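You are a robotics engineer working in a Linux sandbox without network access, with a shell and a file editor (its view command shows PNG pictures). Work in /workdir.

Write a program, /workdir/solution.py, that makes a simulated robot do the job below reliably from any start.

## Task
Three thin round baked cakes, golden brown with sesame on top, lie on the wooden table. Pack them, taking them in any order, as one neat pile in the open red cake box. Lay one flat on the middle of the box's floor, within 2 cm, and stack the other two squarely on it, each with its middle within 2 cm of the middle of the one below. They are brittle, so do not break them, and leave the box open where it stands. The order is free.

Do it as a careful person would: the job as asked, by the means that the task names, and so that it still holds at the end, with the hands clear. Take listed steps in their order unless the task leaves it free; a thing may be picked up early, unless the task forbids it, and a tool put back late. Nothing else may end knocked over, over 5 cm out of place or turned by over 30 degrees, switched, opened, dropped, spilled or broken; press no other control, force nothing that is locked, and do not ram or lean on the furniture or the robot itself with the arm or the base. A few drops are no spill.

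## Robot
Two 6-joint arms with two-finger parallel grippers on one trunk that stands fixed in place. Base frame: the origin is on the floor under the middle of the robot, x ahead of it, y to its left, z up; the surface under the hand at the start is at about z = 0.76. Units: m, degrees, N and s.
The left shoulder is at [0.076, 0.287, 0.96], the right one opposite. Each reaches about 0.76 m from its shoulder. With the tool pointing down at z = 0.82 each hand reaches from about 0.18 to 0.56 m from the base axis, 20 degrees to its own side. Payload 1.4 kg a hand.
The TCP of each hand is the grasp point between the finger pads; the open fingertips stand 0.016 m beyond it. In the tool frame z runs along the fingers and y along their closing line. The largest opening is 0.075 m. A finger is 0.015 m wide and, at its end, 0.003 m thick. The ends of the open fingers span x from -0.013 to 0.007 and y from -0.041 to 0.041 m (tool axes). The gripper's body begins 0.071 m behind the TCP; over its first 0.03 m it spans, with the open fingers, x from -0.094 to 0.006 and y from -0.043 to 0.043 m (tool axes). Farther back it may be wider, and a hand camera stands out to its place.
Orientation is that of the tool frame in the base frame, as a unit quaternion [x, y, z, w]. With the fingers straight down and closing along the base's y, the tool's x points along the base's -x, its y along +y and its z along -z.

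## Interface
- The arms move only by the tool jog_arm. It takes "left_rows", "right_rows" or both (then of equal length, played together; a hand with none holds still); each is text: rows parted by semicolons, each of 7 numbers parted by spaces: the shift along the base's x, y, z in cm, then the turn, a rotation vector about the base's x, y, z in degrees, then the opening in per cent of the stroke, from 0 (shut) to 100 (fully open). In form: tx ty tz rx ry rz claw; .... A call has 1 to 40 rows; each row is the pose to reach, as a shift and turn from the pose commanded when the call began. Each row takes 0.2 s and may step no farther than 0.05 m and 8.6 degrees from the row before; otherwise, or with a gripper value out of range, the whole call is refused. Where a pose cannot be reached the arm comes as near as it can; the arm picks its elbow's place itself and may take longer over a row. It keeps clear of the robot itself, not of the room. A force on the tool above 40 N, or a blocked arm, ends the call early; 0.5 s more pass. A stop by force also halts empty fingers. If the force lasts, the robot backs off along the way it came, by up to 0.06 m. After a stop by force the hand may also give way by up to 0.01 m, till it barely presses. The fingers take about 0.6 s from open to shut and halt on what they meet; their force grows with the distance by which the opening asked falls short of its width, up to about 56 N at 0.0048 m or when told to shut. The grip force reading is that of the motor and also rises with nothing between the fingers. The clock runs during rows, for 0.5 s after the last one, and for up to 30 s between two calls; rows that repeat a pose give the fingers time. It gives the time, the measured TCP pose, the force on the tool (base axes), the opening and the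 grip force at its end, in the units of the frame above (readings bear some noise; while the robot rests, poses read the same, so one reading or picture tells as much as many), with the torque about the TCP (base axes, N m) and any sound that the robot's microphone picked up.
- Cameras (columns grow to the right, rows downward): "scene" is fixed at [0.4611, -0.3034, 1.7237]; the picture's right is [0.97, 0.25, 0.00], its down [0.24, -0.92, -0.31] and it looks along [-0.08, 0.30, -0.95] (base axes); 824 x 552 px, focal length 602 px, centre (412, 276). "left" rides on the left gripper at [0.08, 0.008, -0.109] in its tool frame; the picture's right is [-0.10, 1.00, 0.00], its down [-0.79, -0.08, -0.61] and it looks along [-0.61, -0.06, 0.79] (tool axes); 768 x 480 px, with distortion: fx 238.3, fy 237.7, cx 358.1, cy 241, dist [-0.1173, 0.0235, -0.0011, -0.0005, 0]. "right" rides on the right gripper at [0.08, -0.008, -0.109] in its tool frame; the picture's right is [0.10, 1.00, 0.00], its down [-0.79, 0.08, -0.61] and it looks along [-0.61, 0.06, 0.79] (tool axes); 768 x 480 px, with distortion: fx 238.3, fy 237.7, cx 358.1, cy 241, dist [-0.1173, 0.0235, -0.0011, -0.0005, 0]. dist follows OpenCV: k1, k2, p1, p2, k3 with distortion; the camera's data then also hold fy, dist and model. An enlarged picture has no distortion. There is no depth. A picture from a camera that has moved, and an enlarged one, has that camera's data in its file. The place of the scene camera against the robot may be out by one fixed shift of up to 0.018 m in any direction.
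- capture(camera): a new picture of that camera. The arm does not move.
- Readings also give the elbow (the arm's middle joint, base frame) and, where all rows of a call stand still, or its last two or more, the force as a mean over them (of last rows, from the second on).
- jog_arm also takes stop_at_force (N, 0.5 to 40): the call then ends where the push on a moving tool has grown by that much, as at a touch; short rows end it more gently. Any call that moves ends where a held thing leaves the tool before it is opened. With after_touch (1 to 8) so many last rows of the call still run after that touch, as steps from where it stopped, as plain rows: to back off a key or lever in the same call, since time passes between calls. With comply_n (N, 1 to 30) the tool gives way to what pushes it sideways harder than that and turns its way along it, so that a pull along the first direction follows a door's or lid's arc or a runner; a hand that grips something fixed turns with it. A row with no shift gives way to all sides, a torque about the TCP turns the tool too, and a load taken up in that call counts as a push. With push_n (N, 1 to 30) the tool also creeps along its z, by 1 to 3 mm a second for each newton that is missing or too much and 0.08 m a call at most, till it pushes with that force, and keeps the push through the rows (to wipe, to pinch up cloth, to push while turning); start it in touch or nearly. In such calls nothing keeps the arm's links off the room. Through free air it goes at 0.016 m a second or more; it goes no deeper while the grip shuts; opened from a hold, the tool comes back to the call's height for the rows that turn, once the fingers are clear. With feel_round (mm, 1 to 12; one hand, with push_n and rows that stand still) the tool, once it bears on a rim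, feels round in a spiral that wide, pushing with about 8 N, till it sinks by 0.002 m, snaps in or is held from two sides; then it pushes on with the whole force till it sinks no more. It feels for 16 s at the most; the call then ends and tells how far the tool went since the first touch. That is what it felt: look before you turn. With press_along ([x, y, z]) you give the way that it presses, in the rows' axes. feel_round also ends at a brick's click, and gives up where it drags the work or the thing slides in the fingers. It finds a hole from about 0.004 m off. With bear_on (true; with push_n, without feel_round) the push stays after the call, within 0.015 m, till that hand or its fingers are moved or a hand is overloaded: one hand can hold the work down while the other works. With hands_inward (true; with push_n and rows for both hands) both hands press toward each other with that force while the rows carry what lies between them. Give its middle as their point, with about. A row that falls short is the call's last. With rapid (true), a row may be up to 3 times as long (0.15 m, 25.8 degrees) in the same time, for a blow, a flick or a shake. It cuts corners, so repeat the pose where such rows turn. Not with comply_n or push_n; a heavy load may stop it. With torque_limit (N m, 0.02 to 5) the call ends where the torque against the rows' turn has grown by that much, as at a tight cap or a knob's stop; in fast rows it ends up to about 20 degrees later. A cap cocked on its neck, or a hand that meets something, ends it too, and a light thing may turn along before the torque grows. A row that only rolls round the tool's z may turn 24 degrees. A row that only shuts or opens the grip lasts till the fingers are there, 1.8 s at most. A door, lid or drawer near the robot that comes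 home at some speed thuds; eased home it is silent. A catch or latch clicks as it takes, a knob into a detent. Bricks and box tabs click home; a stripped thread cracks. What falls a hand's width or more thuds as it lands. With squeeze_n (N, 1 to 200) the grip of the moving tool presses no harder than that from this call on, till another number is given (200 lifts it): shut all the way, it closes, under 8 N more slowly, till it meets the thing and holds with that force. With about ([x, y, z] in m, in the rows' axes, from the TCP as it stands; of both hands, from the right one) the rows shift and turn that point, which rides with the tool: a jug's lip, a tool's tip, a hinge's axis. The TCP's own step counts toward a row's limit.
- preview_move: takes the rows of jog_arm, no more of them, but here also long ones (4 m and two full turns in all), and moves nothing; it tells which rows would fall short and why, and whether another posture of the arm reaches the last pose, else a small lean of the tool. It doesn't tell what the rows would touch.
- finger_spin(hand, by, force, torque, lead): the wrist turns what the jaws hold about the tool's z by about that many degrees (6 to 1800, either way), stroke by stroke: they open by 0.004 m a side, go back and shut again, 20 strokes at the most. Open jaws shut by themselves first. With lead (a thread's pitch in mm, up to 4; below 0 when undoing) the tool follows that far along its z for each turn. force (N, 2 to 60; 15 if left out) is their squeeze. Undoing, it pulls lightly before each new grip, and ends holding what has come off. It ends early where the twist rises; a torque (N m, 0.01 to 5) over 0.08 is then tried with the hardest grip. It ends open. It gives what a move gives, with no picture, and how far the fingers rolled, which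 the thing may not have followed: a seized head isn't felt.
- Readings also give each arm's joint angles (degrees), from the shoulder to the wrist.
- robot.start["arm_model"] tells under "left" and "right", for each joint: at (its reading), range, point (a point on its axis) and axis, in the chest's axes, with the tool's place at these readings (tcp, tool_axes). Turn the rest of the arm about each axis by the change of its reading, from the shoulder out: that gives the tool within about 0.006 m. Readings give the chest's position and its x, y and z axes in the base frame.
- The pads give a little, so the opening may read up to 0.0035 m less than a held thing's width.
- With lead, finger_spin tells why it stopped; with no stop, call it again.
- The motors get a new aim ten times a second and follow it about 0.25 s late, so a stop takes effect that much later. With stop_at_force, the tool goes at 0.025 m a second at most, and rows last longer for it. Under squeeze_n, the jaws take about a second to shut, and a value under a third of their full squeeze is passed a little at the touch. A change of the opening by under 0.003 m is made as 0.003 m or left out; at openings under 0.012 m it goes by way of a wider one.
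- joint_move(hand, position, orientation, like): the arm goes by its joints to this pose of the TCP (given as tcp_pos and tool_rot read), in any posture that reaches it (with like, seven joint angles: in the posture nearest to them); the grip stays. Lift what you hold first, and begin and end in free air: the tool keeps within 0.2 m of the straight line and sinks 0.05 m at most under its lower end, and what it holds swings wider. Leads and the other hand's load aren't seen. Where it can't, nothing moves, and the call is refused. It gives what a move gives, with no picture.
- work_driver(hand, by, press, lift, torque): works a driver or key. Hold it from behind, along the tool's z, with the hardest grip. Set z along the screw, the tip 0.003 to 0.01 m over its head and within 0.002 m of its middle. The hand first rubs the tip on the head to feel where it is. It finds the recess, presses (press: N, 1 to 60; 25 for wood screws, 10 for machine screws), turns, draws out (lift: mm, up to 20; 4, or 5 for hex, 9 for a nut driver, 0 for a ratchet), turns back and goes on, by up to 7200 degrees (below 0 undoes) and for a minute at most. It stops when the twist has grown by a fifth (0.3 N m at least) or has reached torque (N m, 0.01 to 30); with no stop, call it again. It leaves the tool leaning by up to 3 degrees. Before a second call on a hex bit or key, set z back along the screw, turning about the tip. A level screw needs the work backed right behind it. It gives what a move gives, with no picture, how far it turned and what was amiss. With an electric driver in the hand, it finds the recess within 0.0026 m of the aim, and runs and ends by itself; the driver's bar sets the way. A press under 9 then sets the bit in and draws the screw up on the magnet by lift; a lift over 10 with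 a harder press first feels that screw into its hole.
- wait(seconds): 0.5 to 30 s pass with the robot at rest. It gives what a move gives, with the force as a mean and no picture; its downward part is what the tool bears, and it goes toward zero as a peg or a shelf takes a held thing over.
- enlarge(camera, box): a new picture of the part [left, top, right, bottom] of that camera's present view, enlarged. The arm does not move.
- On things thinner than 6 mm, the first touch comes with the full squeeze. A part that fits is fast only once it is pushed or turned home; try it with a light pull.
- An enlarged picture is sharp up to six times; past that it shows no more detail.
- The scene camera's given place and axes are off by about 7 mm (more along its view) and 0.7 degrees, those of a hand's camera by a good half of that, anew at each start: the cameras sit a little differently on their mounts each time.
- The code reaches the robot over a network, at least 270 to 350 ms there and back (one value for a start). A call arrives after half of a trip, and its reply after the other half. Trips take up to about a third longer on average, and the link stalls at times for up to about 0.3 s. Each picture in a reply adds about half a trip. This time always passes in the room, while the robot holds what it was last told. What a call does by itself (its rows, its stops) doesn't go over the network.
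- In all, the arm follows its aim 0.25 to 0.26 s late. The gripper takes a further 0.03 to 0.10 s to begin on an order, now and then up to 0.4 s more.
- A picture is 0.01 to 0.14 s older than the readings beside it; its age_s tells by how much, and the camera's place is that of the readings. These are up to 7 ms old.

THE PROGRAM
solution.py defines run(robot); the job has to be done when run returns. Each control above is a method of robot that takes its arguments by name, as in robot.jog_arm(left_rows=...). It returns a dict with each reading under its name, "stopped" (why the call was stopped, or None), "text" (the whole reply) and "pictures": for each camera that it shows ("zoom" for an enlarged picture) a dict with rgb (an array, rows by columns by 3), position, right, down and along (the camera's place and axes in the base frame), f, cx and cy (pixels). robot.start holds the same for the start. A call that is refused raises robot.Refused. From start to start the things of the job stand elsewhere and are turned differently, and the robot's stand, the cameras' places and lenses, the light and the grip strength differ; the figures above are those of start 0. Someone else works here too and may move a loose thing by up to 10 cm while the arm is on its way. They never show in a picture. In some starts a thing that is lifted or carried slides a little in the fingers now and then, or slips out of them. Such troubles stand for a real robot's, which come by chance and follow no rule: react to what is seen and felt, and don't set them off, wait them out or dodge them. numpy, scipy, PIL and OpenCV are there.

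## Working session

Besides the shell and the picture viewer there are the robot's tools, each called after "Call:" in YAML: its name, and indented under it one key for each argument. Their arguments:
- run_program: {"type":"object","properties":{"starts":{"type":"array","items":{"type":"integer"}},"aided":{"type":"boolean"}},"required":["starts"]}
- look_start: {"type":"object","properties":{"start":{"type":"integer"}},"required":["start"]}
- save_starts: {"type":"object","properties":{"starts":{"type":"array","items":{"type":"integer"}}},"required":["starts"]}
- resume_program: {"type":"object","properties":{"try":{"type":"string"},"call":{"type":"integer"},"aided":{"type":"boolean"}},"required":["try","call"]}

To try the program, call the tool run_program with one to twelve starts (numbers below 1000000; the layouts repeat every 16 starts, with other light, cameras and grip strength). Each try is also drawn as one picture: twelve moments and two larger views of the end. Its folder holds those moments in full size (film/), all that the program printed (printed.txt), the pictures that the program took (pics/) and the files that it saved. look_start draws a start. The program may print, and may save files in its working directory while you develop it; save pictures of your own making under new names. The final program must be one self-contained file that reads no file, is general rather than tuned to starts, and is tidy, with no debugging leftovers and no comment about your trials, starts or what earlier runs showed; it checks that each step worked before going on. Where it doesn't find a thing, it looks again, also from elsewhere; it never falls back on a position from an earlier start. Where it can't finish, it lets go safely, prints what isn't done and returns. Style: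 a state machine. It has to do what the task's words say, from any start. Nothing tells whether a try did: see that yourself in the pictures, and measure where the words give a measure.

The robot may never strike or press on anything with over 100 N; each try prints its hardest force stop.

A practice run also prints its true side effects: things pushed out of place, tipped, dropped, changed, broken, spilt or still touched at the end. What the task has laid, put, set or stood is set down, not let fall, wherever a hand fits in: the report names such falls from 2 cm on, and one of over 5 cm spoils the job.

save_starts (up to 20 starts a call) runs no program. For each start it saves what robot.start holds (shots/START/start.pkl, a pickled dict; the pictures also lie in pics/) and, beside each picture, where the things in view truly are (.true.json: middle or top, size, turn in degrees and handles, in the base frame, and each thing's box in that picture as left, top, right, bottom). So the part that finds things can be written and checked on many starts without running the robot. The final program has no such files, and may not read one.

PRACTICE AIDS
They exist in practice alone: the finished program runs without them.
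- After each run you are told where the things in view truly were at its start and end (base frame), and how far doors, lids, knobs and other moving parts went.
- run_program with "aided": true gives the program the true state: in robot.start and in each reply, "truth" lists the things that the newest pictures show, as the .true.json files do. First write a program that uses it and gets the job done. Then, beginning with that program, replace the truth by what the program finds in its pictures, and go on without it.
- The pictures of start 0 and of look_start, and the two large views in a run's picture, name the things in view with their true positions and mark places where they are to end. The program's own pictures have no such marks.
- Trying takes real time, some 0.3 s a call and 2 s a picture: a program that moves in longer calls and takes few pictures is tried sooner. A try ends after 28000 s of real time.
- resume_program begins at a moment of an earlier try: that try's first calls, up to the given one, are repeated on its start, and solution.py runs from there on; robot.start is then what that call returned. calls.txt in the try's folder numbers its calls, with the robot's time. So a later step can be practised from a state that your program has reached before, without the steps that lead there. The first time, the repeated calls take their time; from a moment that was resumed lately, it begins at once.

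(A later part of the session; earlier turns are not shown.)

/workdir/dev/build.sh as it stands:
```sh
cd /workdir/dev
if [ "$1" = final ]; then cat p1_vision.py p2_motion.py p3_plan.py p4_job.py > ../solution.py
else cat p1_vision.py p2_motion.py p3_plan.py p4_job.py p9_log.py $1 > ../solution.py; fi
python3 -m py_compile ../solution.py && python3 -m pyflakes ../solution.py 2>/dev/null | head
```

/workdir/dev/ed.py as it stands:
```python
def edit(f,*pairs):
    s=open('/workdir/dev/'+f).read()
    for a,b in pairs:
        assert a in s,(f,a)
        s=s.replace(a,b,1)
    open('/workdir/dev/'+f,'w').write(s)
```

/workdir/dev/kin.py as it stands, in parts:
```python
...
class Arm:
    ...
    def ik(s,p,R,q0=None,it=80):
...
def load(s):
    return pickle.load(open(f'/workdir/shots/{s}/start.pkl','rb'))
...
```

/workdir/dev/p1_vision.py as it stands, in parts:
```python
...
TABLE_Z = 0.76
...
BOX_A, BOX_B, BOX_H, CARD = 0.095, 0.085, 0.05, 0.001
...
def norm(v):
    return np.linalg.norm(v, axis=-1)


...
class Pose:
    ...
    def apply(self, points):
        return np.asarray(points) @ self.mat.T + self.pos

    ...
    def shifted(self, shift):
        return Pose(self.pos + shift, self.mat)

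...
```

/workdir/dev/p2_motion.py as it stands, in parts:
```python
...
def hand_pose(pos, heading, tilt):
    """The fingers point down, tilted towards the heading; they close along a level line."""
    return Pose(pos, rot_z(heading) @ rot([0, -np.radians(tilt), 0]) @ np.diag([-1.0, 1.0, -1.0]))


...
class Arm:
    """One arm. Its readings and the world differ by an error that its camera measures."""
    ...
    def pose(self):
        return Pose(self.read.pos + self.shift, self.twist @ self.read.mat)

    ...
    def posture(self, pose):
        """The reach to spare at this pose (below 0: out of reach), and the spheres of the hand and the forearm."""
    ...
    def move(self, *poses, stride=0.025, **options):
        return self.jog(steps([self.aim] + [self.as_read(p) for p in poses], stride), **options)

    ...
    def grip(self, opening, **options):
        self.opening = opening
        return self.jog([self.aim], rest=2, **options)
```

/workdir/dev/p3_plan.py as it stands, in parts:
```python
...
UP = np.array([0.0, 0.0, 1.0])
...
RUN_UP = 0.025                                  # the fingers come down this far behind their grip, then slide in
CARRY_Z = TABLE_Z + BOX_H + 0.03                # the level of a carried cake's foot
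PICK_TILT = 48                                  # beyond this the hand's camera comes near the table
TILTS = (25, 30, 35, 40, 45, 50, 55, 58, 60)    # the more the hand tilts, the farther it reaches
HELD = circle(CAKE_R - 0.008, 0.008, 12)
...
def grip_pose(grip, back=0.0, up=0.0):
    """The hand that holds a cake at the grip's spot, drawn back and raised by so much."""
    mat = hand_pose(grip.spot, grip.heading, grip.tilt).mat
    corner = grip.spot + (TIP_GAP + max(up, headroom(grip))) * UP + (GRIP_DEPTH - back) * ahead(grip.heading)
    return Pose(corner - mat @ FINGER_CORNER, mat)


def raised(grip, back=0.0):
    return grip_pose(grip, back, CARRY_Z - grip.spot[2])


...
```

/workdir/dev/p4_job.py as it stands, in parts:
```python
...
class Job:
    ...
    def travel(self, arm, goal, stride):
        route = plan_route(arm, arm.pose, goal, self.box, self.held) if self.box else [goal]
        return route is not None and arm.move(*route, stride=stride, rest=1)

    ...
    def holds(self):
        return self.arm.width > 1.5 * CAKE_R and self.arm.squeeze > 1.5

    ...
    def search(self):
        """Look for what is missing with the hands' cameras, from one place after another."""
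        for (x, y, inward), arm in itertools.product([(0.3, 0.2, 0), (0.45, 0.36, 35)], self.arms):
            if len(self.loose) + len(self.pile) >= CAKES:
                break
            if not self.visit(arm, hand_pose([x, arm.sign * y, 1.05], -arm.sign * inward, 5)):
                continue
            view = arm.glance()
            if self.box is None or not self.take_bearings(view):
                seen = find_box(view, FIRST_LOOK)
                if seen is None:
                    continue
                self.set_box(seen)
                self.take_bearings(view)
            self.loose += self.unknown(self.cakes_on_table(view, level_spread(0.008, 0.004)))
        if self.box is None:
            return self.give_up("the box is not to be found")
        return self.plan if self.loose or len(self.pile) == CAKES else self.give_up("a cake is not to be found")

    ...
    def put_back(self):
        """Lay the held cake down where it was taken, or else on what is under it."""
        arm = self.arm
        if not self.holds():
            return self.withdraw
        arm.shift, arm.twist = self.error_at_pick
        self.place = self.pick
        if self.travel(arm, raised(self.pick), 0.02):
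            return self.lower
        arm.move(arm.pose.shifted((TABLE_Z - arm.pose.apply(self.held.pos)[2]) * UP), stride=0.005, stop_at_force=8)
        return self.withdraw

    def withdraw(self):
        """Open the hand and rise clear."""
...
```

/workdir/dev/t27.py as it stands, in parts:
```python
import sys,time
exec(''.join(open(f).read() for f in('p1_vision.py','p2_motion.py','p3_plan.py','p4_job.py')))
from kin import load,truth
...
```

Call:
run_program:
  starts: [18,26,27,30,34,35,36,39,41]
  aided: true

```text
start 18: the program ran to its end; ended at 565 s after 281 calls; force stops 0; side effects: baked tipped; cake box was pushed out of place; picture: runs/024_start18/film.png
truly, at the start (base frame, m): baked cake middle [0.347, 0.149, 0.768], turned -70.0 degrees; cake box top [0.674, 0.049, 0.761], turned 31.0 degrees; baked cake middle [0.421, -0.018, 0.768], turned 135.0 degrees; baked cake middle [0.435, -0.217, 0.768], turned -112.0 degrees; cake box lid middle [0.623, 0.132, 0.903], turned to 98.1 degrees (shut 0.0, open 105.0); cake box middle [0.674, 0.049, 0.785], turned 31.0 degrees
truly, at the end (base frame, m): baked cake middle [0.347, 0.149, 0.768], turned -70.0 degrees; cake box top [0.614, -0.019, 0.761], turned 21.0 degrees; baked cake middle [0.486, -0.048, 0.768], turned 135.0 degrees; baked cake middle [0.586, -0.091, 0.792], turned -123.0 degrees
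truly, parts that move: cake box lid turns from 0 (shut) to 105 (open) degrees: 98.1 at the start, 98.1 to 105 on the way, 104.7 at the end
Not done: too many tries have failed. 0 of 3 cakes lie squarely in the pile.
[carry ['32/0'] of 361]...[back ['8/0'] of 219]...[carry ['85/0'] of 193].[carry ['133/48'] of 209]

start 26: the program ran to its end; ended at 202 s after 98 calls; force stops 0; side effects: baked cake was let fall 4 cm into its place; picture: runs/024_start26/film.png
truly, at the start (base frame, m): baked cake middle [0.45, 0.103, 0.768], turned -35.0 degrees; cake box top [0.64, -0.002, 0.761], turned -128.0 degrees; baked cake middle [0.385, -0.067, 0.768], turned -163.0 degrees; baked cake middle [0.422, -0.165, 0.768], turned 82.0 degrees
truly, at the end (base frame, m): baked cake middle [0.599, 0.031, 0.77], turned -38.0 degrees; cake box top [0.642, 0.009, 0.761], turned -130.0 degrees; baked cake middle [0.385, -0.067, 0.768], turned -163.0 degrees; baked cake middle [0.422, -0.165, 0.768], turned 82.0 degrees
truly, parts that move: cake box lid turns from 0 (shut) to 105 (open) degrees: 98.1 at the start, 98.1 to 98.4 on the way, 98.4 at the end
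Not done: too many tries have failed. 0 of 3 cakes lie squarely in the pile.
.L.[back ['163/0'] of 212]

start 27: the program ran to its end; ended at 745 s after 385 calls; force stops 0; side effects: none; picture: runs/024_start27/film.png
truly, at the start (base frame, m): baked cake middle [0.358, 0.097, 0.768], turned -93.0 degrees; cake box top [0.629, -0.047, 0.761], turned -53.0 degrees; baked cake middle [0.389, -0.068, 0.768], turned 100.0 degrees; baked cake middle [0.422, -0.254, 0.768], turned -41.0 degrees; dough tray middle [0.632, 0.514, 0.776], turned 6.0 degrees; plastic sheet middle [0.658, 0.459, 0.779], its own corners [[0.443, 0.648, 0.804], [0.494, 0.225, 0.766], [0.854, 0.249, 0.801], [0.816, 0.705, 0.798]], 93% lying open; dough log middle [0.614, 0.61, 0.775]; cake box middle [0.629, -0.047, 0.785], turned -53.0 degrees; dough log middle [0.607, 0.681, 0.776]
truly, at the end (base frame, m): baked cake middle [0.358, 0.097, 0.768], turned -93.0 degrees; cake box top [0.629, -0.047, 0.761], turned -53.0 degrees; baked cake middle [0.389, -0.068, 0.768], turned 100.0 degrees; baked cake middle [0.492, -0.207, 0.768], turned -32.0 degrees; dough log middle [0.614, 0.61, 0.775]; dough tray middle [0.632, 0.514, 0.776], turned 6.0 degrees; dough log middle [0.607, 0.681, 0.776]; raw cake middle [0.599, -0.744, 0.777]; plastic sheet middle [0.658, 0.459, 0.779], its own corners [[0.443, 0.648, 0.804], [0.494, 0.225, 0.766], [0.854, 0.249, 0.801], [0.816, 0.705, 0.798]], 93% lying open
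truly, parts that move: cake box lid turns from 0 (shut) to 105 (open) degrees: 98.1 at the start, 98.1 to 98.1 on the way, 98.1 at the end
Not done: too many tries have failed. 0 of 3 cakes lie squarely in the pile.
L...[carry ['83/0'] of 295]....L..L...

start 30: the program ran to its end; ended at 832 s after 409 calls; force stops 0; side effects: none; picture: runs/024_start30/film.png
truly, at the start (base frame, m): baked cake middle [0.334, 0.16, 0.768], turned -28.0 degrees; cake box top [0.536, 0.009, 0.761], turned 146.0 degrees; baked cake middle [0.336, -0.057, 0.768], turned 114.0 degrees; baked cake middle [0.389, -0.212, 0.768], turned -169.0 degrees; cake box lid middle [0.481, -0.072, 0.903], turned to 98.1 degrees (shut 0.0, open 105.0); cake box middle [0.536, 0.009, 0.785], turned 146.0 degrees
truly, at the end (base frame, m): baked cake middle [0.333, 0.154, 0.768], turned -20.0 degrees; cake box top [0.536, 0.009, 0.761], turned 146.0 degrees; baked cake middle [0.336, -0.057, 0.768], turned 114.0 degrees; baked cake middle [0.389, -0.212, 0.768], turned -169.0 degrees
truly, parts that move: cake box lid turns from 0 (shut) to 105 (open) degrees: 98.1 at the start, 98.1 to 98.1 on the way, 98.1 at the end
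Not done: too many tries have failed. 0 of 3 cakes lie squarely in the pile.
...L...........L

start 34: the program ran to its end; ended at 809 s after 395 calls; force stops 0; side effects: none; picture: runs/024_start34/film.png
truly, at the start (base frame, m): baked cake middle [0.347, 0.149, 0.768], turned -70.0 degrees; cake box top [0.674, 0.049, 0.761], turned 31.0 degrees; baked cake middle [0.421, -0.018, 0.768], turned 135.0 degrees; baked cake middle [0.435, -0.217, 0.768], turned -112.0 degrees; cake box lid middle [0.623, 0.132, 0.903], turned to 98.1 degrees (shut 0.0, open 105.0)
truly, at the end (base frame, m): baked cake middle [0.347, 0.149, 0.768], turned -70.0 degrees; cake box top [0.674, 0.049, 0.761], turned 31.0 degrees; baked cake middle [0.421, -0.018, 0.768], turned 135.0 degrees; baked cake middle [0.47, -0.227, 0.768], turned -123.0 degrees
truly, parts that move: cake box lid turns from 0 (shut) to 105 (open) degrees: 98.1 at the start, 98.1 to 98.1 on the way, 98.1 at the end
Not done: too many tries have failed. 0 of 3 cakes lie squarely in the pile.
.L...........LL.

start 35: the program ran to its end; ended at 804 s after 396 calls; force stops 0; side effects: baked was dropped, not set down; picture: runs/024_start35/film.png
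truly, at the start (base frame, m): baked cake middle [0.305, 0.194, 0.768], turned -58.0 degrees; cake box top [0.664, 0.058, 0.761], turned -54.0 degrees; baked cake middle [0.354, 0.075, 0.768], turned 156.0 degrees; baked cake middle [0.334, -0.199, 0.768], turned -150.0 degrees
truly, at the end (base frame, m): baked cake middle [0.305, 0.194, 0.768], turned -58.0 degrees; cake box top [0.674, 0.059, 0.761], turned -55.0 degrees; baked cake middle [0.523, 0.066, 0.768], turned 144.0 degrees; baked cake middle [0.334, -0.199, 0.768], turned -150.0 degrees; dough tray middle [0.632, 0.564, 0.776], turned 6.0 degrees; dough log middle [0.614, 0.66, 0.775]; plastic sheet middle [0.658, 0.509, 0.779], its own corners [[0.443, 0.698, 0.804], [0.494, 0.275, 0.766], [0.854, 0.299, 0.801], [0.816, 0.755, 0.798]], 93% lying open; raw cake middle [0.599, -0.694, 0.777]
truly, parts that move: cake box lid turns from 0 (shut) to 105 (open) degrees: 98.1 at the start, 98.1 to 98.3 on the way, 98.3 at the end
Not done: too many tries have failed. 0 of 3 cakes lie squarely in the pile.
.L..[carry ['102/0', '73/0', '297/0'] of 308]...[carry ['137/0', '110/0', '301/0'] of 248]..L....

start 36: the program ran to its end; ended at 822 s after 402 calls; force stops 0; side effects: none; picture: runs/024_start36/film.png
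truly, at the start (base frame, m): baked cake middle [0.475, 0.197, 0.768], turned -98.0 degrees; cake box top [0.674, 0.002, 0.761], turned -141.0 degrees; baked cake middle [0.434, -0.069, 0.768], turned 168.0 degrees; baked cake middle [0.367, -0.255, 0.768], turned -178.0 degrees
truly, at the end (base frame, m): baked cake middle [0.475, 0.197, 0.768], turned -98.0 degrees; cake box top [0.68, 0.006, 0.761], turned -143.0 degrees; baked cake middle [0.548, -0.034, 0.768], turned 170.0 degrees; baked cake middle [0.367, -0.255, 0.768], turned -178.0 degrees
truly, parts that move: cake box lid turns from 0 (shut) to 105 (open) degrees: 98.1 at the start, 98.1 to 98.3 on the way, 98.3 at the end
Not done: too many tries have failed. 0 of 3 cakes lie squarely in the pile.
L....[back ['16/0'] of 239].....L[carry ['52/0'] of 206]...

start 39: the program ran to its end; ended at 849 s after 414 calls; force stops 0; side effects: baked was dropped, not set down; baked cake was let fall 5 cm into its place; picture: runs/024_start39/film.png
truly, at the start (base frame, m): baked cake middle [0.354, 0.097, 0.768], turned -91.0 degrees; cake box top [0.707, 0.018, 0.761], turned 173.0 degrees; baked cake middle [0.328, -0.035, 0.768], turned -9.0 degrees; baked cake middle [0.374, -0.135, 0.768], turned 131.0 degrees; cake box lid middle [0.696, -0.08, 0.903], turned to 98.1 degrees (shut 0.0, open 105.0); cake box middle [0.707, 0.018, 0.785], turned 173.0 degrees
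truly, at the end (base frame, m): baked cake middle [0.521, 0.039, 0.768], turned -93.0 degrees; cake box top [0.689, 0.023, 0.761], turned 175.0 degrees; baked cake middle [0.328, -0.035, 0.768], turned -9.0 degrees; baked cake middle [0.374, -0.135, 0.768], turned 131.0 degrees
truly, parts that move: cake box lid turns from 0 (shut) to 105 (open) degrees: 98.1 at the start, 98.1 to 99 on the way, 99 at the end
Not done: too many tries have failed. 0 of 3 cakes lie squarely in the pile.
....[back ['12/0'] of 345]...L..[carry ['120/0'] of 304]....

start 41: the program ran to its end; ended at 1583 s after 684 calls; force stops 0; side effects: baked tipped; baked was dropped, not set down; baked cake was let fall 4 cm into its place; picture: runs/024_start41/film.png
truly, at the start (base frame, m): baked cake middle [0.355, 0.094, 0.768], turned 178.0 degrees; cake box top [0.674, -0.018, 0.761], turned -85.0 degrees; baked cake middle [0.474, 0.112, 0.768], turned -21.0 degrees; baked cake middle [0.424, -0.181, 0.768], turned -45.0 degrees; cake box middle [0.674, -0.018, 0.785], turned -85.0 degrees
truly, at the end (base frame, m): 
truly, parts that move: cake box lid turns from 0 (shut) to 105 (open) degrees: 98.1 at the start, 98.1 to 98.1 on the way, 98.1 at the end
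Not done: no arm can bring a cake into the box. 0 of 3 cakes lie squarely in the pile.
......[back ['14/0'] of 258]..L.[carry [] of 254][back [] of 340].
```

```bash
cd /workdir/runs; for s in 18 26 35 36 39; do echo "--- $s"; python3 - <<EOF
import re
L=open('024_start$s/log.txt').read().split('\n'); last=None; out=[]
for i,l in enumerate(L):
    if l.startswith('=='): out.append(l[3:7])
    if 'FAIL' in l: out.append('!%s(%s)'%(l.split()[0],'left' if 'left the' in l else 'force' if 'force' in l else 'lag'))
    m=re.match(r'\s+box \(array\(\[(.*?)\]\), (-?\d+)\)',l)
    if m:
        if m[1]!=last: out.append('<BOX %s %s line %d>'%(m[1][:14],m[2],i))
        last=m[1]
s=' '.join(out).replace('plan ','').replace('appr stra gras carr put_ lowe rele surv','.').replace('appr stra gras put_ lowe rele surv','.')
print(s)
EOF
done
```

```text
--- 18
surv <BOX 666.2,  55.2,  32 line 4> gaug appr stra gras carr !t39.7(left) with surv . . . <BOX 603.3, -16.3,  21 line 152> gaug appr stra gras carr put_ lowe !t248.8(left) with surv . appr stra with surv . . appr stra gras carr !t465.3(left) with surv . appr stra gras carr !t556.5(left) with surv fini
--- 26
surv <BOX 641.4,   6.4,  -129 line 4> gaug . appr stra gras !t91.1(left) with surv . appr stra gras carr put_ !t188.6(left) !t192.5(force) with surv fini
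--- 35
surv <BOX 647.7,  81.5,  -55 line 4> gaug . appr stra gras !t93.2(left) with surv . . appr stra gras carr !t237.8(left) with surv . . . appr stra gras carr !t437.0(left) with surv . . appr stra gras !t580.0(left) with surv . . . <BOX 657.,  82., 76 -55 line 544> gaug . fini
--- 36
surv <BOX 681.6,  14.3,  -142 line 4> gaug appr stra gras !t34.6(left) with surv . . . . appr stra gras carr put_ lowe !t302.2(left) with surv . . . . . appr stra gras !t607.4(left) with surv appr stra gras carr !t643.8(left) with surv . . . fini
--- 39
surv <BOX 707.6,  24. ,  173 line 4> gaug . . . . appr stra gras carr put_ !t265.4(left) with surv <BOX 698.3,  26.4,  175 line 192> gaug . . <BOX 689.7,  28.9,  175 line 276> gaug . appr stra gras !t475.9(left) with surv . . appr stra gras carr !t625.1(left) with surv . . . . fini
```

```bash
cd /workdir/runs; f(){ sed -n "$2" $1/log.txt | grep -v "found at\|    cake\|bearings\|box share" | sed 's/\[.stopped/[st/' | cut -c1-215; }; echo "--18"; f 024_start18 '128,153p'; echo "--39"; f 024_start39 '178,193p'; echo "--26"; tail -22 024_start26/log.txt | grep -v "found at\|    cake\|bearings\|box share" | cut -c1-230; echo '--35'; f 024_start35 '520,545p'
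```

```text
--18
  t168.5 r n4  at [ 441.2 -193.9  781.3] lag [-1.1  0.5  0.8] [-0.1 -0.3  0. ] F [-2.6, -0.8, 1.7] w 0.075 0.0 true [ 453 -189  760]/0  
  t170.0 r n1  at [ 443.  -193.6  781.9] lag [-1.4  0.8  1.4] [-0.1 -0.2  0. ] F [-3.4, -1.4, 1.2] w 0.075 0.0 true [ 453 -189  760]/0  
  t171.9 r n1  at [ 444.2 -192.6  778.4] lag [-0.6  0.8  1.3] [-0.2 -0.3  0.1] F [-0.6, -0.2, 1.2] w 0.075 0.1 true [ 453 -189  760]/0  
== grasp
  t173.9 r n1  at [ 444.7 -193.   778.7] lag [-0.1  0.4  1.6] [ 0.  -0.2 -0. ] F [-2.3, -0.9, 0.6] w 0.0675 6.6 true [ 453 -190  760]/0 {'squeeze_n': 4.0} 
  t176.5 r n9  at [ 437.9 -194.2  848.2] lag [-5.6 -1.5 -9.7] [-0.4  1.4  0.1] F [-1.1, -1.0, -3.5] w 0.0675 5.8 true [ 446 -192  828]/1  
   held [11.1  0.  15.6] place [661.9  52.7 761. ] 55
== carry
  t181.8 r n18  at [658.3  48.3 859. ] lag [-1.7 -3.3  2.1] [-0.1 -0.1 -0.2] F [-8.0, -5.1, 0.6] w 0.0671 4.3 true [658  55 818]/12  
== put_back
  t190.4 r n18  at [ 442.  -192.3  852.5] lag [-1.5  0.4 -5.4] [-0.3  1.1 -0. ] F [3.4, 1.8, -1.8] w 0.0671 3.6 true [ 548 -140  822]/12  
== lower
  t192.7 r n5  at [ 445.2 -192.4  808.2] lag [-0.8  0.3  0.1] [-0.   0.3 -0. ] F [0.0, 1.1, 2.2] w 0.0671 3.6 true [ 553 -139  779]/14  
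  t194.7 r n4  at [ 445.6 -191.9  791. ] lag [0.3 0.7 2.4] [ 0.2 -0.3 -0. ] F [-0.5, -0.6, 2.2] w 0.0671 4.0 true [ 552 -140  762]/4  
  t197.1 r n6  at [ 452.3 -189.5  786. ] lag [ 8.1  3.6 12.6] [ 0.9 -2.7  0.1] F [-2.7, 0.0, 6.0] w 0.0671 4.3 true [ 558 -136  760]/0  
   final miss [-7.8 -2.8 -7.3]
== release
  t198.7 r n1  at [ 447.5 -191.1  779.7] lag [3.3 2.  6.3] [ 0.5 -1.   0.1] F [-2.5, 0.1, 3.8] w 0.075 0.0 true [ 558 -136  760]/0  
  t201.1 r n6  at [ 440.2 -192.5  811.6] lag [-4.   0.6 -6.8] [-0.   0.8  0.2] F [0.4, 0.1, -2.6] w 0.075 0.0 true [ 558 -136  760]/0  
  t202.8 r n5  at [ 440.6 -192.9  881.5] lag [-2.9 -0.2 -6.4] [-0.3  1.   0.2] F [1.1, 0.6, -3.2] w 0.075 0.0   
== survey
  t206.6 r n13  at [ 268.8 -517.   999.3] lag [-1.2  3.  -0.7] [ 0.  -0.4 -0.1] F [-2.3, 3.6, -2.9] w 0.075 0.0   
   box (array([603.3, -16.3, 760. ]), 21) loose [array([ 464.5, -180.8,  760. ]), array([413.4, -12.1, 760. ]), array([338.2, 154.4, 760. ])] pile []
--39
== grasp
  t247.8 l n1  at [366.6  96.9 777.4] lag [-1.7  1.3  1.1] [-0.2  0.1  0.3] F [-1.8, 0.3, 0.5] w 0.067 6.3 true [373  87 760]/0 {'squeeze_n': 4.0} 
  t250.4 l n9  at [361.1 100.5 850.9] lag [-4.2  4.6 -7. ] [ 0.7  0.8 -0.1] F [0.2, 1.3, -1.6] w 0.067 6.3 true [367  91 833]/1  
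   held [ 9.7 -0.  15.2] place [703.   26.1 761. ] 58
== carry
  t256.1 l n19  at [694.9  26.3 862.8] lag [-0.4 -1.3  6.4] [ 0.  -0.1 -0.6] F [-3.0, 2.2, 1.0] w 0.067 5.9 true [703  20 839]/12  
== put_back
  t265.4 l n18 FAIL at [366.9  95.6 858.6] lag [ 1.6 -0.3  0.7] [-0.1 -0.2  0.3] F [2.8, -1.9, 0.0] w 0.048 0.1 true [387  91 760]/0  [st in row 19 (left hand): the held thing left the tool; the commanded pose is no
  t269.6 l n17  at [376.   88.2 789.7] lag [ 9.1 -7.4 12.4] [-1.7 -2.3  0. ] F [-1.3, 0.1, 4.7] w 0.0 0.0 true [387  91 760]/0 {'stop_at_force': 8} 
== withdraw
  t271.7 l n1  at [371.4  92.5 782.1] lag [ 4.5 -3.1  4.8] [-0.5 -1.   0.1] F [0.5, 0.1, 2.0] w 0.075 0.1 true [387  91 760]/0  
  t274.0 l n7  at [369.6  94.5 853.5] lag [-1.8  2.  -6.5] [ 0.3  0.7 -0.2] F [-0.1, 0.3, -3.8] w 0.075 0.0 true [387  91 760]/0  
  t278.1 l n15  at [ 270.8  518.4 1000. ] lag [ 0.8 -1.6 -0. ] [-0.2 -0.3 -0.5] F [-2.8, -2.1, -2.7] w 0.075 0.1   
== survey
   box (array([698.3,  26.4, 760. ]), 175) loose [array([329.3, -28.7, 760. ]), array([377.5,  90.2, 760. ]), array([ 374.8, -128.4,  760. ])] pile []
--26
  t166.4 l n4  at [428.5 123.3 786. ] lag [3.1 0.9 4.5] [-0.5 -0.3  0.1] F [0.0, -0.1, 1.8] w 0.0749 0.0 true [455 108 760]/0  
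  t169.1 l n4  at [449.9 111.9 781.8] lag [0.9 1.9 3.1] [-0.4 -0.4 -0.1] F [-2.2, 1.6, 1.1] w 0.0749 0.0 true [455 108 760]/0  
  t170.5 l n1  at [451.5 111.4 781.5] lag [0.5 1.4 2.8] [-0.4 -0.2 -0. ] F [-2.7, 2.3, 1.2] w 0.0749 0.0 true [455 108 760]/0  
  t172.6 l n1  at [450.8 111.5 777.3] lag [-0.6  1.7  1.9] [-0.1  0.3 -0.2] F [-1.4, 1.0, 2.4] w 0.0749 0.0 true [455 108 760]/0  
== grasp
  t174.6 l n1  at [452.5 111.  778.6] lag [1.1 1.2 3.2] [-0.5 -0.3 -0.2] F [-1.9, 1.0, 1.4] w 0.0671 6.0 true [455 107 760]/0 {'squeeze_n': 4.0} 
  t177.3 l n9  at [448.4 114.7 848.6] lag [-3.4  3.6 -9.6] [0.7 1.4 0. ] F [2.4, -1.9, -4.9] w 0.0671 6.0 true [450 110 829]/2  
   held [10.6 -0.  15.8] place [641.4   6.4 761. ] 45
== carry
  t181.5 l n12  at [638.2  11.9 860.9] lag [0.7 3.5 2.7] [-0.2  0.1  0.1] F [-8.4, 5.1, -0.7] w 0.0671 5.9 true [639   6 827]/6  
== put_back
  t188.6 l n12 FAIL at [565.8  49.6 850.1] lag [114.  -61.5  -8.1] [ 0.2  0.6 -0.4] F [-6.7, 3.4, -1.2] w 0.039 0.1 true [598  29 762]/0  ['stopped in row 6 (left hand): the held thing left the tool; the commanded pose is now the 
  t192.5 l n15 FAIL at [578.6  43.3 809.9] lag [12.8 -6.3 31.3] [-1.8 -3.4 -0. ] F [0.5, 0.5, -1.0] w 0.0 0.0 true [598  29 762]/0 {'stop_at_force': 8} ['stopped in row 15 (left hand): the force on the tool changed by as much as w
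== withdraw
  t194.5 l n1  at [578.6  40.2 811.8] lag [ 0.  -3.1  1.9] [-0.5 -0.2 -0.5] F [0.2, -0.2, 0.1] w 0.0749 0.1 true [598  27 762]/0  
  t196.4 l n5  at [574.6  42.8 847.5] lag [ -4.    2.6 -12.5] [0.8 1.3 0.1] F [-3.7, 2.0, -3.2] w 0.0749 0.0 true [598  27 762]/0  
  t201.2 l n18  at [ 267.7  518.4 1000.4] lag [-2.3 -1.6  0.4] [-0.3  0.1 -0.2] F [-1.9, -3.7, -1.8] w 0.0749 0.1   
== survey
   box (array([641.4,   6.4, 760. ]), -129) loose [array([456.2, 109.7, 760. ]), array([ 420. , -153.2,  760. ]), array([384.5, -53.8, 760. ])] pile []
== finish
--35
  t710.6 l n4  at [479.9  92.6 781. ] lag [-1.2 -1.7  4.2] [-0.4 -0.7  0.1] F [-3.5, 1.3, 1.3] w 0.0749 0.1 true [494  91 760]/0  
  t712.1 l n1  at [484.7  93.1 780.7] lag [-0.7 -1.2  3.9] [-0.4 -0.7  0.1] F [-3.6, 1.3, 1.1] w 0.0749 0.0 true [494  91 760]/0  
  t714.2 l n1  at [486.4  95.5 778.4] lag [-0.2 -1.   4.5] [-0.1 -0.5  0.1] F [-3.0, 1.1, 1.2] w 0.0749 0.0 true [494  91 760]/0  
== grasp
  t716.2 l n1  at [486.4  95.5 778.4] lag [-0.2 -1.   4.5] [-0.1 -0.5  0.1] F [-2.5, 1.1, 2.0] w 0.0672 6.0 true [494  91 760]/0 {'squeeze_n': 4.0} 
  t718.9 l n9  at [481.   97.6 845.5] lag [ -5.3   2.4 -12.4] [ 1.   1.5 -0.1] F [2.9, -0.4, -4.0] w 0.0672 5.6 true [489  94 826]/2  
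   held [10.1 -0.  16.2] place [647.7  81.5 761. ] 50
== carry
  t722.7 l n10  at [641.3  85.1 860. ] lag [-2.5 -0.5  2.4] [0.3 0.1 0.5] F [-9.1, 2.3, -0.6] w 0.0672 5.7 true [646  72 833]/3  
== put_back
  t729.5 l n9  at [484.9  96.2 850.3] lag [-1.4  1.  -7.6] [ 0.4  1.  -0.6] F [4.5, -1.4, -2.5] w 0.0672 6.3 true [493  93 831]/1  
== lower
  t731.8 l n5  at [491.9  92.2 820.7] lag [ 4.2 -2.  10.7] [-0.2 -0.9 -0.4] F [-0.3, 0.3, 2.4] w 0.0672 6.1 true [499  90 803]/20  
  t734.3 l n6  at [492.   94.3 795.3] lag [10.  -3.  17.7] [-0.9 -2.8  0.1] F [-1.8, 1.4, 4.0] w 0.0672 6.4 true [496  91 779]/39  
  t736.9 l n7  at [489.8  93.6 776.8] lag [13.5 -4.6 19.1] [-1.3 -3.8  0.6] F [-1.3, -0.4, 4.3] w 0.0672 5.5 true [491  89 760]/0  
   final miss [-3.6  1.6  1.6]
== release
  t738.4 l n1  at [488.6  93.5 773.9] lag [12.3 -4.7 16.2] [-1.3 -3.3  0.4] F [-0.6, 0.2, 3.9] w 0.0749 0.0 true [491  89 760]/0  
  t740.8 l n6  at [474.5 101.4 795.6] lag [-1.8  3.2 -7.1] [0.6 0.2 0.1] F [1.1, 0.6, -2.8] w 0.0749 0.0 true [491  89 760]/0  
  t742.9 l n6  at [485.   96.4 880. ] lag [-1.3  1.2 -7.9] [0.1 0.6 0.2] F [1.9, -0.7, -1.8] w 0.0749 0.0 true [491  89 760]/0  
== survey
  t747.0 l n15  at [ 268.6  518.2 1000.7] lag [-1.4 -1.8  0.7] [ 0.3 -0.   0. ] F [-1.7, -3.3, -2.8] w 0.0749 0.0   
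   box (array([657.,  82., 760.]), -55) loose [array([499.2,  93.3, 760. ]), array([287.7, 223.5, 760. ]), array([ 314.8, -171.1,  760. ])] pile []
```

```bash
cd /workdir/runs; grep -n "FAIL\|loose" 024_start41/log.txt | sed 's/\[.stopped.*//; s/array//g; s/box (.*loose/loose/; s/  */ /g' | cut -c1-170 | sed -n '9,22p'; python3 - <<'EOF'
import re,glob,numpy as np
rows=[]
for f in glob.glob('/workdir/runs/0[12][34578]_start*/log.txt'):
    st=None
    for l in open(f):
        if l.startswith('=='): st=l[3:].strip()
        m=re.search(r'n(\d+)  at \[(.*?)\].* w ([\d.]+) .*true \[(.*?)\]/(\d+)',l)
        if m and st=='carry' and float(m[3])>0.06:
            at=np.array(m[2].split(),float); tr=np.array(m[4].split(),float); t=float(m[5])
            rows.append((tr[0],tr[2],t,tr[2]-35*np.sin(np.radians(t))-810))
r=np.array(rows); print(len(r))
for lo,hi in((500,600),(600,650),(650,690),(690,730)):
    q=r[(r[:,0]>=lo)&(r[:,0]<hi)]; print(lo,len(q),'foot',np.percentile(q[:,1],[0,10,50,100]),'lowest edge over wall',np.percentile(q[:,3],[0,10,50,100]).round())
EOF
```

```text
275: loose [([ 461.7, -162.9, 760. ]), ([464.2, 115.5, 760. ]), ([345.1, 97.5, 760. ])] pile []
313: loose [([ 462.3, -164.5, 760. ]), ([464.3, 115.4, 760. ]), ([345.1, 97.5, 760. ])] pile []
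350: loose [([ 467. , -162.4, 760. ]), ([464.3, 115.4, 760. ]), ([345. , 97.4, 760. ])] pile []
370: t518.1 r n9 FAIL at [ 454. -170.5 849.9] lag [-3.2 -3.1 -8.1] [-0.5 1. -0. ] F [-0.5, 0.5, 0.7] w 0.05 0.1 true [ 464 -166 760]/0 
378: loose [([ 462.3, -164.8, 760. ]), ([464.3, 115.4, 760. ]), ([345.1, 97.5, 760. ])] pile []
416: loose [([ 467.3, -163.7, 760. ]), ([464.3, 115.4, 760. ]), ([345.1, 97.4, 760. ])] pile []
439: t608.4 r n14 FAIL at [640.7 -34. 864.9] lag [-19. -17.7 7.2] [-0.1 -0.2 1.1] F [-6.2, -4.4, 0.4] w 0.0389 0.0 
446: loose [([464.3, 115.3, 760. ]), ([345.1, 97.4, 760. ])] pile []
454: loose [([464.3, 115.3, 760. ]), ([345.1, 97.4, 760. ])] pile []
467: t649.8 l n13 FAIL at [ 414.4 391. 1042. ] lag [-35.6 31. -8. ] [ 0. -3.7 15.5] F [-6.5, -1.1, -4.7] w 0.0751 0.1 ['left hand out of reach, approached as far as the a
469: t656.1 r n13 FAIL at [ 442.9 -383.5 1043.6] lag [ -7.1 -23.5 -6.4] [ 0.6 -6.3 -9.9] F [-5.3, 0.4, -7.3] w 0.0745 0.1 ['right hand out of reach, approached as far as 
470: loose [([464.3, 115.3, 760. ]), ([345.1, 97.4, 760. ])] pile []
489: loose [([464.3, 115.5, 760. ]), ([345.1, 97.5, 760. ])] pile []
497: loose [([464.3, 115.5, 760. ]), ([345.1, 97.5, 760. ])] pile []
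217
500 61 foot [822. 830. 838. 845.] lowest edge over wall [12. 19. 28. 34.]
600 64 foot [823. 829. 835. 850.] lowest edge over wall [12. 18. 23. 39.]
650 66 foot [818. 823. 833. 844.] lowest edge over wall [ 1. 10. 18. 32.]
690 24 foot [820.  823.3 833.5 846. ] lowest edge over wall [ 3.  8. 18. 29.]
```

View /workdir/runs/024_start41/film.png

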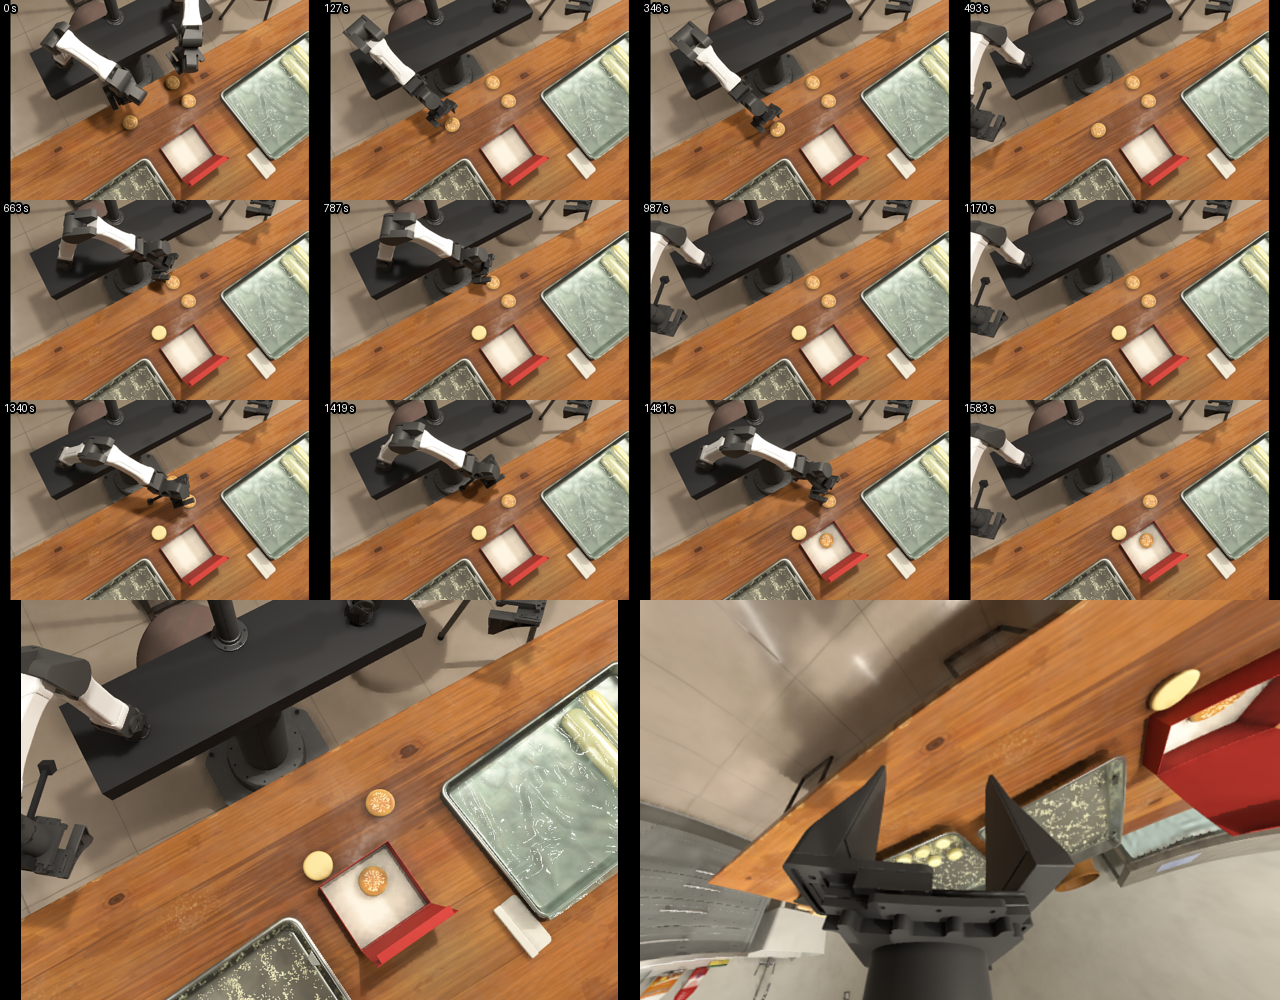

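```bash
cd /workdir/dev; python3 - <<'EOF'
from ed import edit
edit('p3_plan.py',
("""CARRY_Z = TABLE_Z + BOX_H + 0.03                # the level of a carried cake's foot
""","""CARRY_Z = TABLE_Z + BOX_H + 0.03                # the level of a carried cake's foot
SAG_FROM, SAG_SLOPE = 0.5, 0.1                  # stretched out beyond this, an arm sinks by about so much per metre
"""),
("""    return grip_pose(grip, back, CARRY_Z - grip.spot[2])
""","""    sag = SAG_SLOPE * max(0.0, norm(grip.spot[:2]) - SAG_FROM)
    return grip_pose(grip, back, CARRY_Z + sag - grip.spot[2])
"""))
edit('p4_job.py',
("""        if self.travel(arm, raised(self.pick), 0.02):
            return self.lower
        arm.move(arm.pose.shifted((TABLE_Z - arm.pose.apply(self.held.pos)[2]) * UP), stride=0.005, stop_at_force=8)
        return self.withdraw
""","""        if self.travel(arm, raised(self.pick), 0.02):
            return self.lower
        if self.holds():
            arm.move(arm.pose.shifted((TABLE_Z - arm.pose.apply(self.held.pos)[2]) * UP), stride=0.005, stop_at_force=8)
        return self.withdraw
"""))
EOF
cat > t33.py <<'EOF'
exec(''.join(open(f).read() for f in('p1_vision.py','p2_motion.py','p3_plan.py')))
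import kin
class R: pass
r=R(); r.start=kin.load(41)
for side,sg in (('left',1),('right',-1)):
    a=Arm(r,side); k=kin.Arm(r.start,side)
    for x,y,z,inw,t in [(0.3,0.2,1.05,0,5),(0.45,0.36,1.05,35,5),(0.45,0.36,1.02,35,20),(0.45,0.36,1.0,30,15),(0.42,0.36,1.02,30,15),(0.45,0.33,1.0,25,15)]:
        p=hand_pose([x,sg*y,z],-sg*inw,t); q,e=k.ik(p.pos,p.mat)
        print(side,(x,y,z,inw,t),'spare %.3f'%a.posture(p)[0],'ik %.4f'%e,np.degrees(q).round())
print(np.degrees(k.rng).round().tolist())
EOF
python3 t33.py; cat t27.py | head -50
```

```text
left (0.3, 0.2, 1.05, 0, 5) spare -0.002 ik 0.0000 [20.  4. 84. 88. 92. 20.]
left (0.45, 0.36, 1.05, 35, 5) spare -0.037 ik 0.1324 [ -6.  47.  15.  88.  87. -41.]
left (0.45, 0.36, 1.02, 35, 20) spare 0.019 ik 0.0000 [-10.  22.  68.  75.  76. -44.]
left (0.45, 0.36, 1.0, 30, 15) spare 0.020 ik 0.0000 [ -9.  25.  69.  75.  81. -38.]
left (0.42, 0.36, 1.02, 30, 15) spare 0.016 ik 0.0000 [-10.  18.  73.  77.  81. -39.]
left (0.45, 0.33, 1.0, 25, 15) spare 0.024 ik 0.0000 [ -4.  23.  71.  73.  83. -29.]
right (0.3, 0.2, 1.05, 0, 5) spare -0.002 ik 0.0000 [20.  4. 84. 88. 92. 20.]
right (0.45, 0.36, 1.05, 35, 5) spare -0.037 ik 0.1323 [ -6.  47.  15.  88.  87. -41.]
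right (0.45, 0.36, 1.02, 35, 20) spare 0.019 ik 0.0000 [-10.  22.  68.  75.  76. -44.]
right (0.45, 0.36, 1.0, 30, 15) spare 0.020 ik 0.0000 [ -9.  25.  69.  75.  81. -38.]
right (0.42, 0.36, 1.02, 30, 15) spare 0.016 ik 0.0000 [ -9.  18.  73.  77.  81. -39.]
right (0.45, 0.33, 1.0, 25, 15) spare 0.024 ik 0.0000 [ -4.  23.  71.  73.  83. -29.]
[[-148.0, 173.0], [-88.0, 118.0], [2.0, 175.0], [-88.0, 88.0], [2.0, 178.0], [-118.0, 118.0]]
import sys,time
exec(''.join(open(f).read() for f in('p1_vision.py','p2_motion.py','p3_plan.py','p4_job.py')))
from kin import load,truth
np.set_printoptions(precision=3,suppress=True,linewidth=200)
class R: pass
rng=np.random.default_rng(int(sys.argv[1])); n=bad=0; t00=time.time()
while time.time()-t00<float(sys.argv[2]):
    s=n%16; r=R(); r.start=load(s); tr=truth(s); b=[t for t in tr if t['name']=='cake box' and 'top' in t][0]
    box=Pose([*b['top'][:2],.76],rot_z(b['yaw'])); cakes=[np.array([*t['centre'][:2],.76]) for t in tr if t['name']=='baked cake']
    job=Job(r); job.box=box
    for a in job.arms: a.shift=rng.normal(0,1,3)*(.015,.012,.008)+(-.004,0,-.008); a.twist=rot(np.radians(rng.normal(0,1,3)*(3,3,2)+(0,2.5,0))); a.gauged=True
    while True:
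        d=rng.uniform(.05,.1)*ahead(rng.uniform(0,360)); k=rng.integers(3)
        cs=[c+d*(i==k) for i,c in enumerate(cakes)]
        if all(c[0]>0.29 for c in cs) and all(norm(a-b)>.074 for a,b in itertools.combinations(cs,2)) and all(box_gap(box,np.array([c+(0,0,.008)]),0)>.039 and not job.in_box(c) for c in cs): break
    job.loose=cs; out=[]; t0=time.time()
    for level in range(3):
        if job.plan()!=job.approach: out.append('NONE %s'%[c[:2] for c in job.loose]); bad+=1; break
        arm=job.arm; home=hand_pose([0.27,arm.sign*0.52,1.0],arm.sign*40,15); why=''
        if not plan_route(arm,home,raised(job.pick,RUN_UP),box): why+='A'
        if not plan_route(arm,raised(job.place).shifted(.03*UP),home,box): why+='H'
        gp=room(arm,[grip_pose(job.pick)],box,job.others(job.pick.spot))[1]
        out.append('%s%d/%.1f+%.1f%s'%(arm.side[0],job.place.tilt,job.pick.cost,job.place.cost,why)); job.loose=job.others(job.pick.spot); job.pile.append(box.local(job.place.spot))
        if job.pick.cost>1.5 or job.place.cost>2.5: out[-1]+='*'
    n+=1
    if any(x in ''.join(out) for x in('NONE','A','H','*')): print(s,out,'%.0fs'%(time.time()-t0),flush=True)
print(bad,'of',n)
```

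```bash
cd /workdir/dev; python3 - <<'EOF'
from ed import edit
edit('p4_job.py',
("""        for (x, y, inward), arm in itertools.product([(0.3, 0.2, 0), (0.45, 0.36, 35)], self.arms):
""","""        for (x, y, inward, tilt), arm in itertools.product([(0.3, 0.2, 0, 8), (0.45, 0.34, 30, 18)], self.arms):
"""),
("hand_pose([x, arm.sign * y, 1.05], -arm.sign * inward, 5)","hand_pose([x, arm.sign * y, 1.02], -arm.sign * inward, tilt)"))
EOF
sed -i 's/in \[(0.3,0.2,1.05.*/in [(0.3,0.2,1.02,0,8),(0.45,0.34,1.02,30,18)]:/' t33.py; python3 t33.py | head -2; sh build.sh; nproc; (for i in 1 2 3; do python3 t27.py $i 200 & done; wait) 2>&1 | cut -c1-150 | grep -v "^7 \|^2 " | tail -20
```

```text
left (0.3, 0.2, 1.02, 0, 8) spare 0.015 ik 0.0000 [21.  0. 95. 78. 93. 21.]
left (0.45, 0.34, 1.02, 30, 18) spare 0.019 ik 0.0000 [ -7.  22.  68.  75.  79. -35.]
2
0 of 23
0 of 20
0 of 24
```

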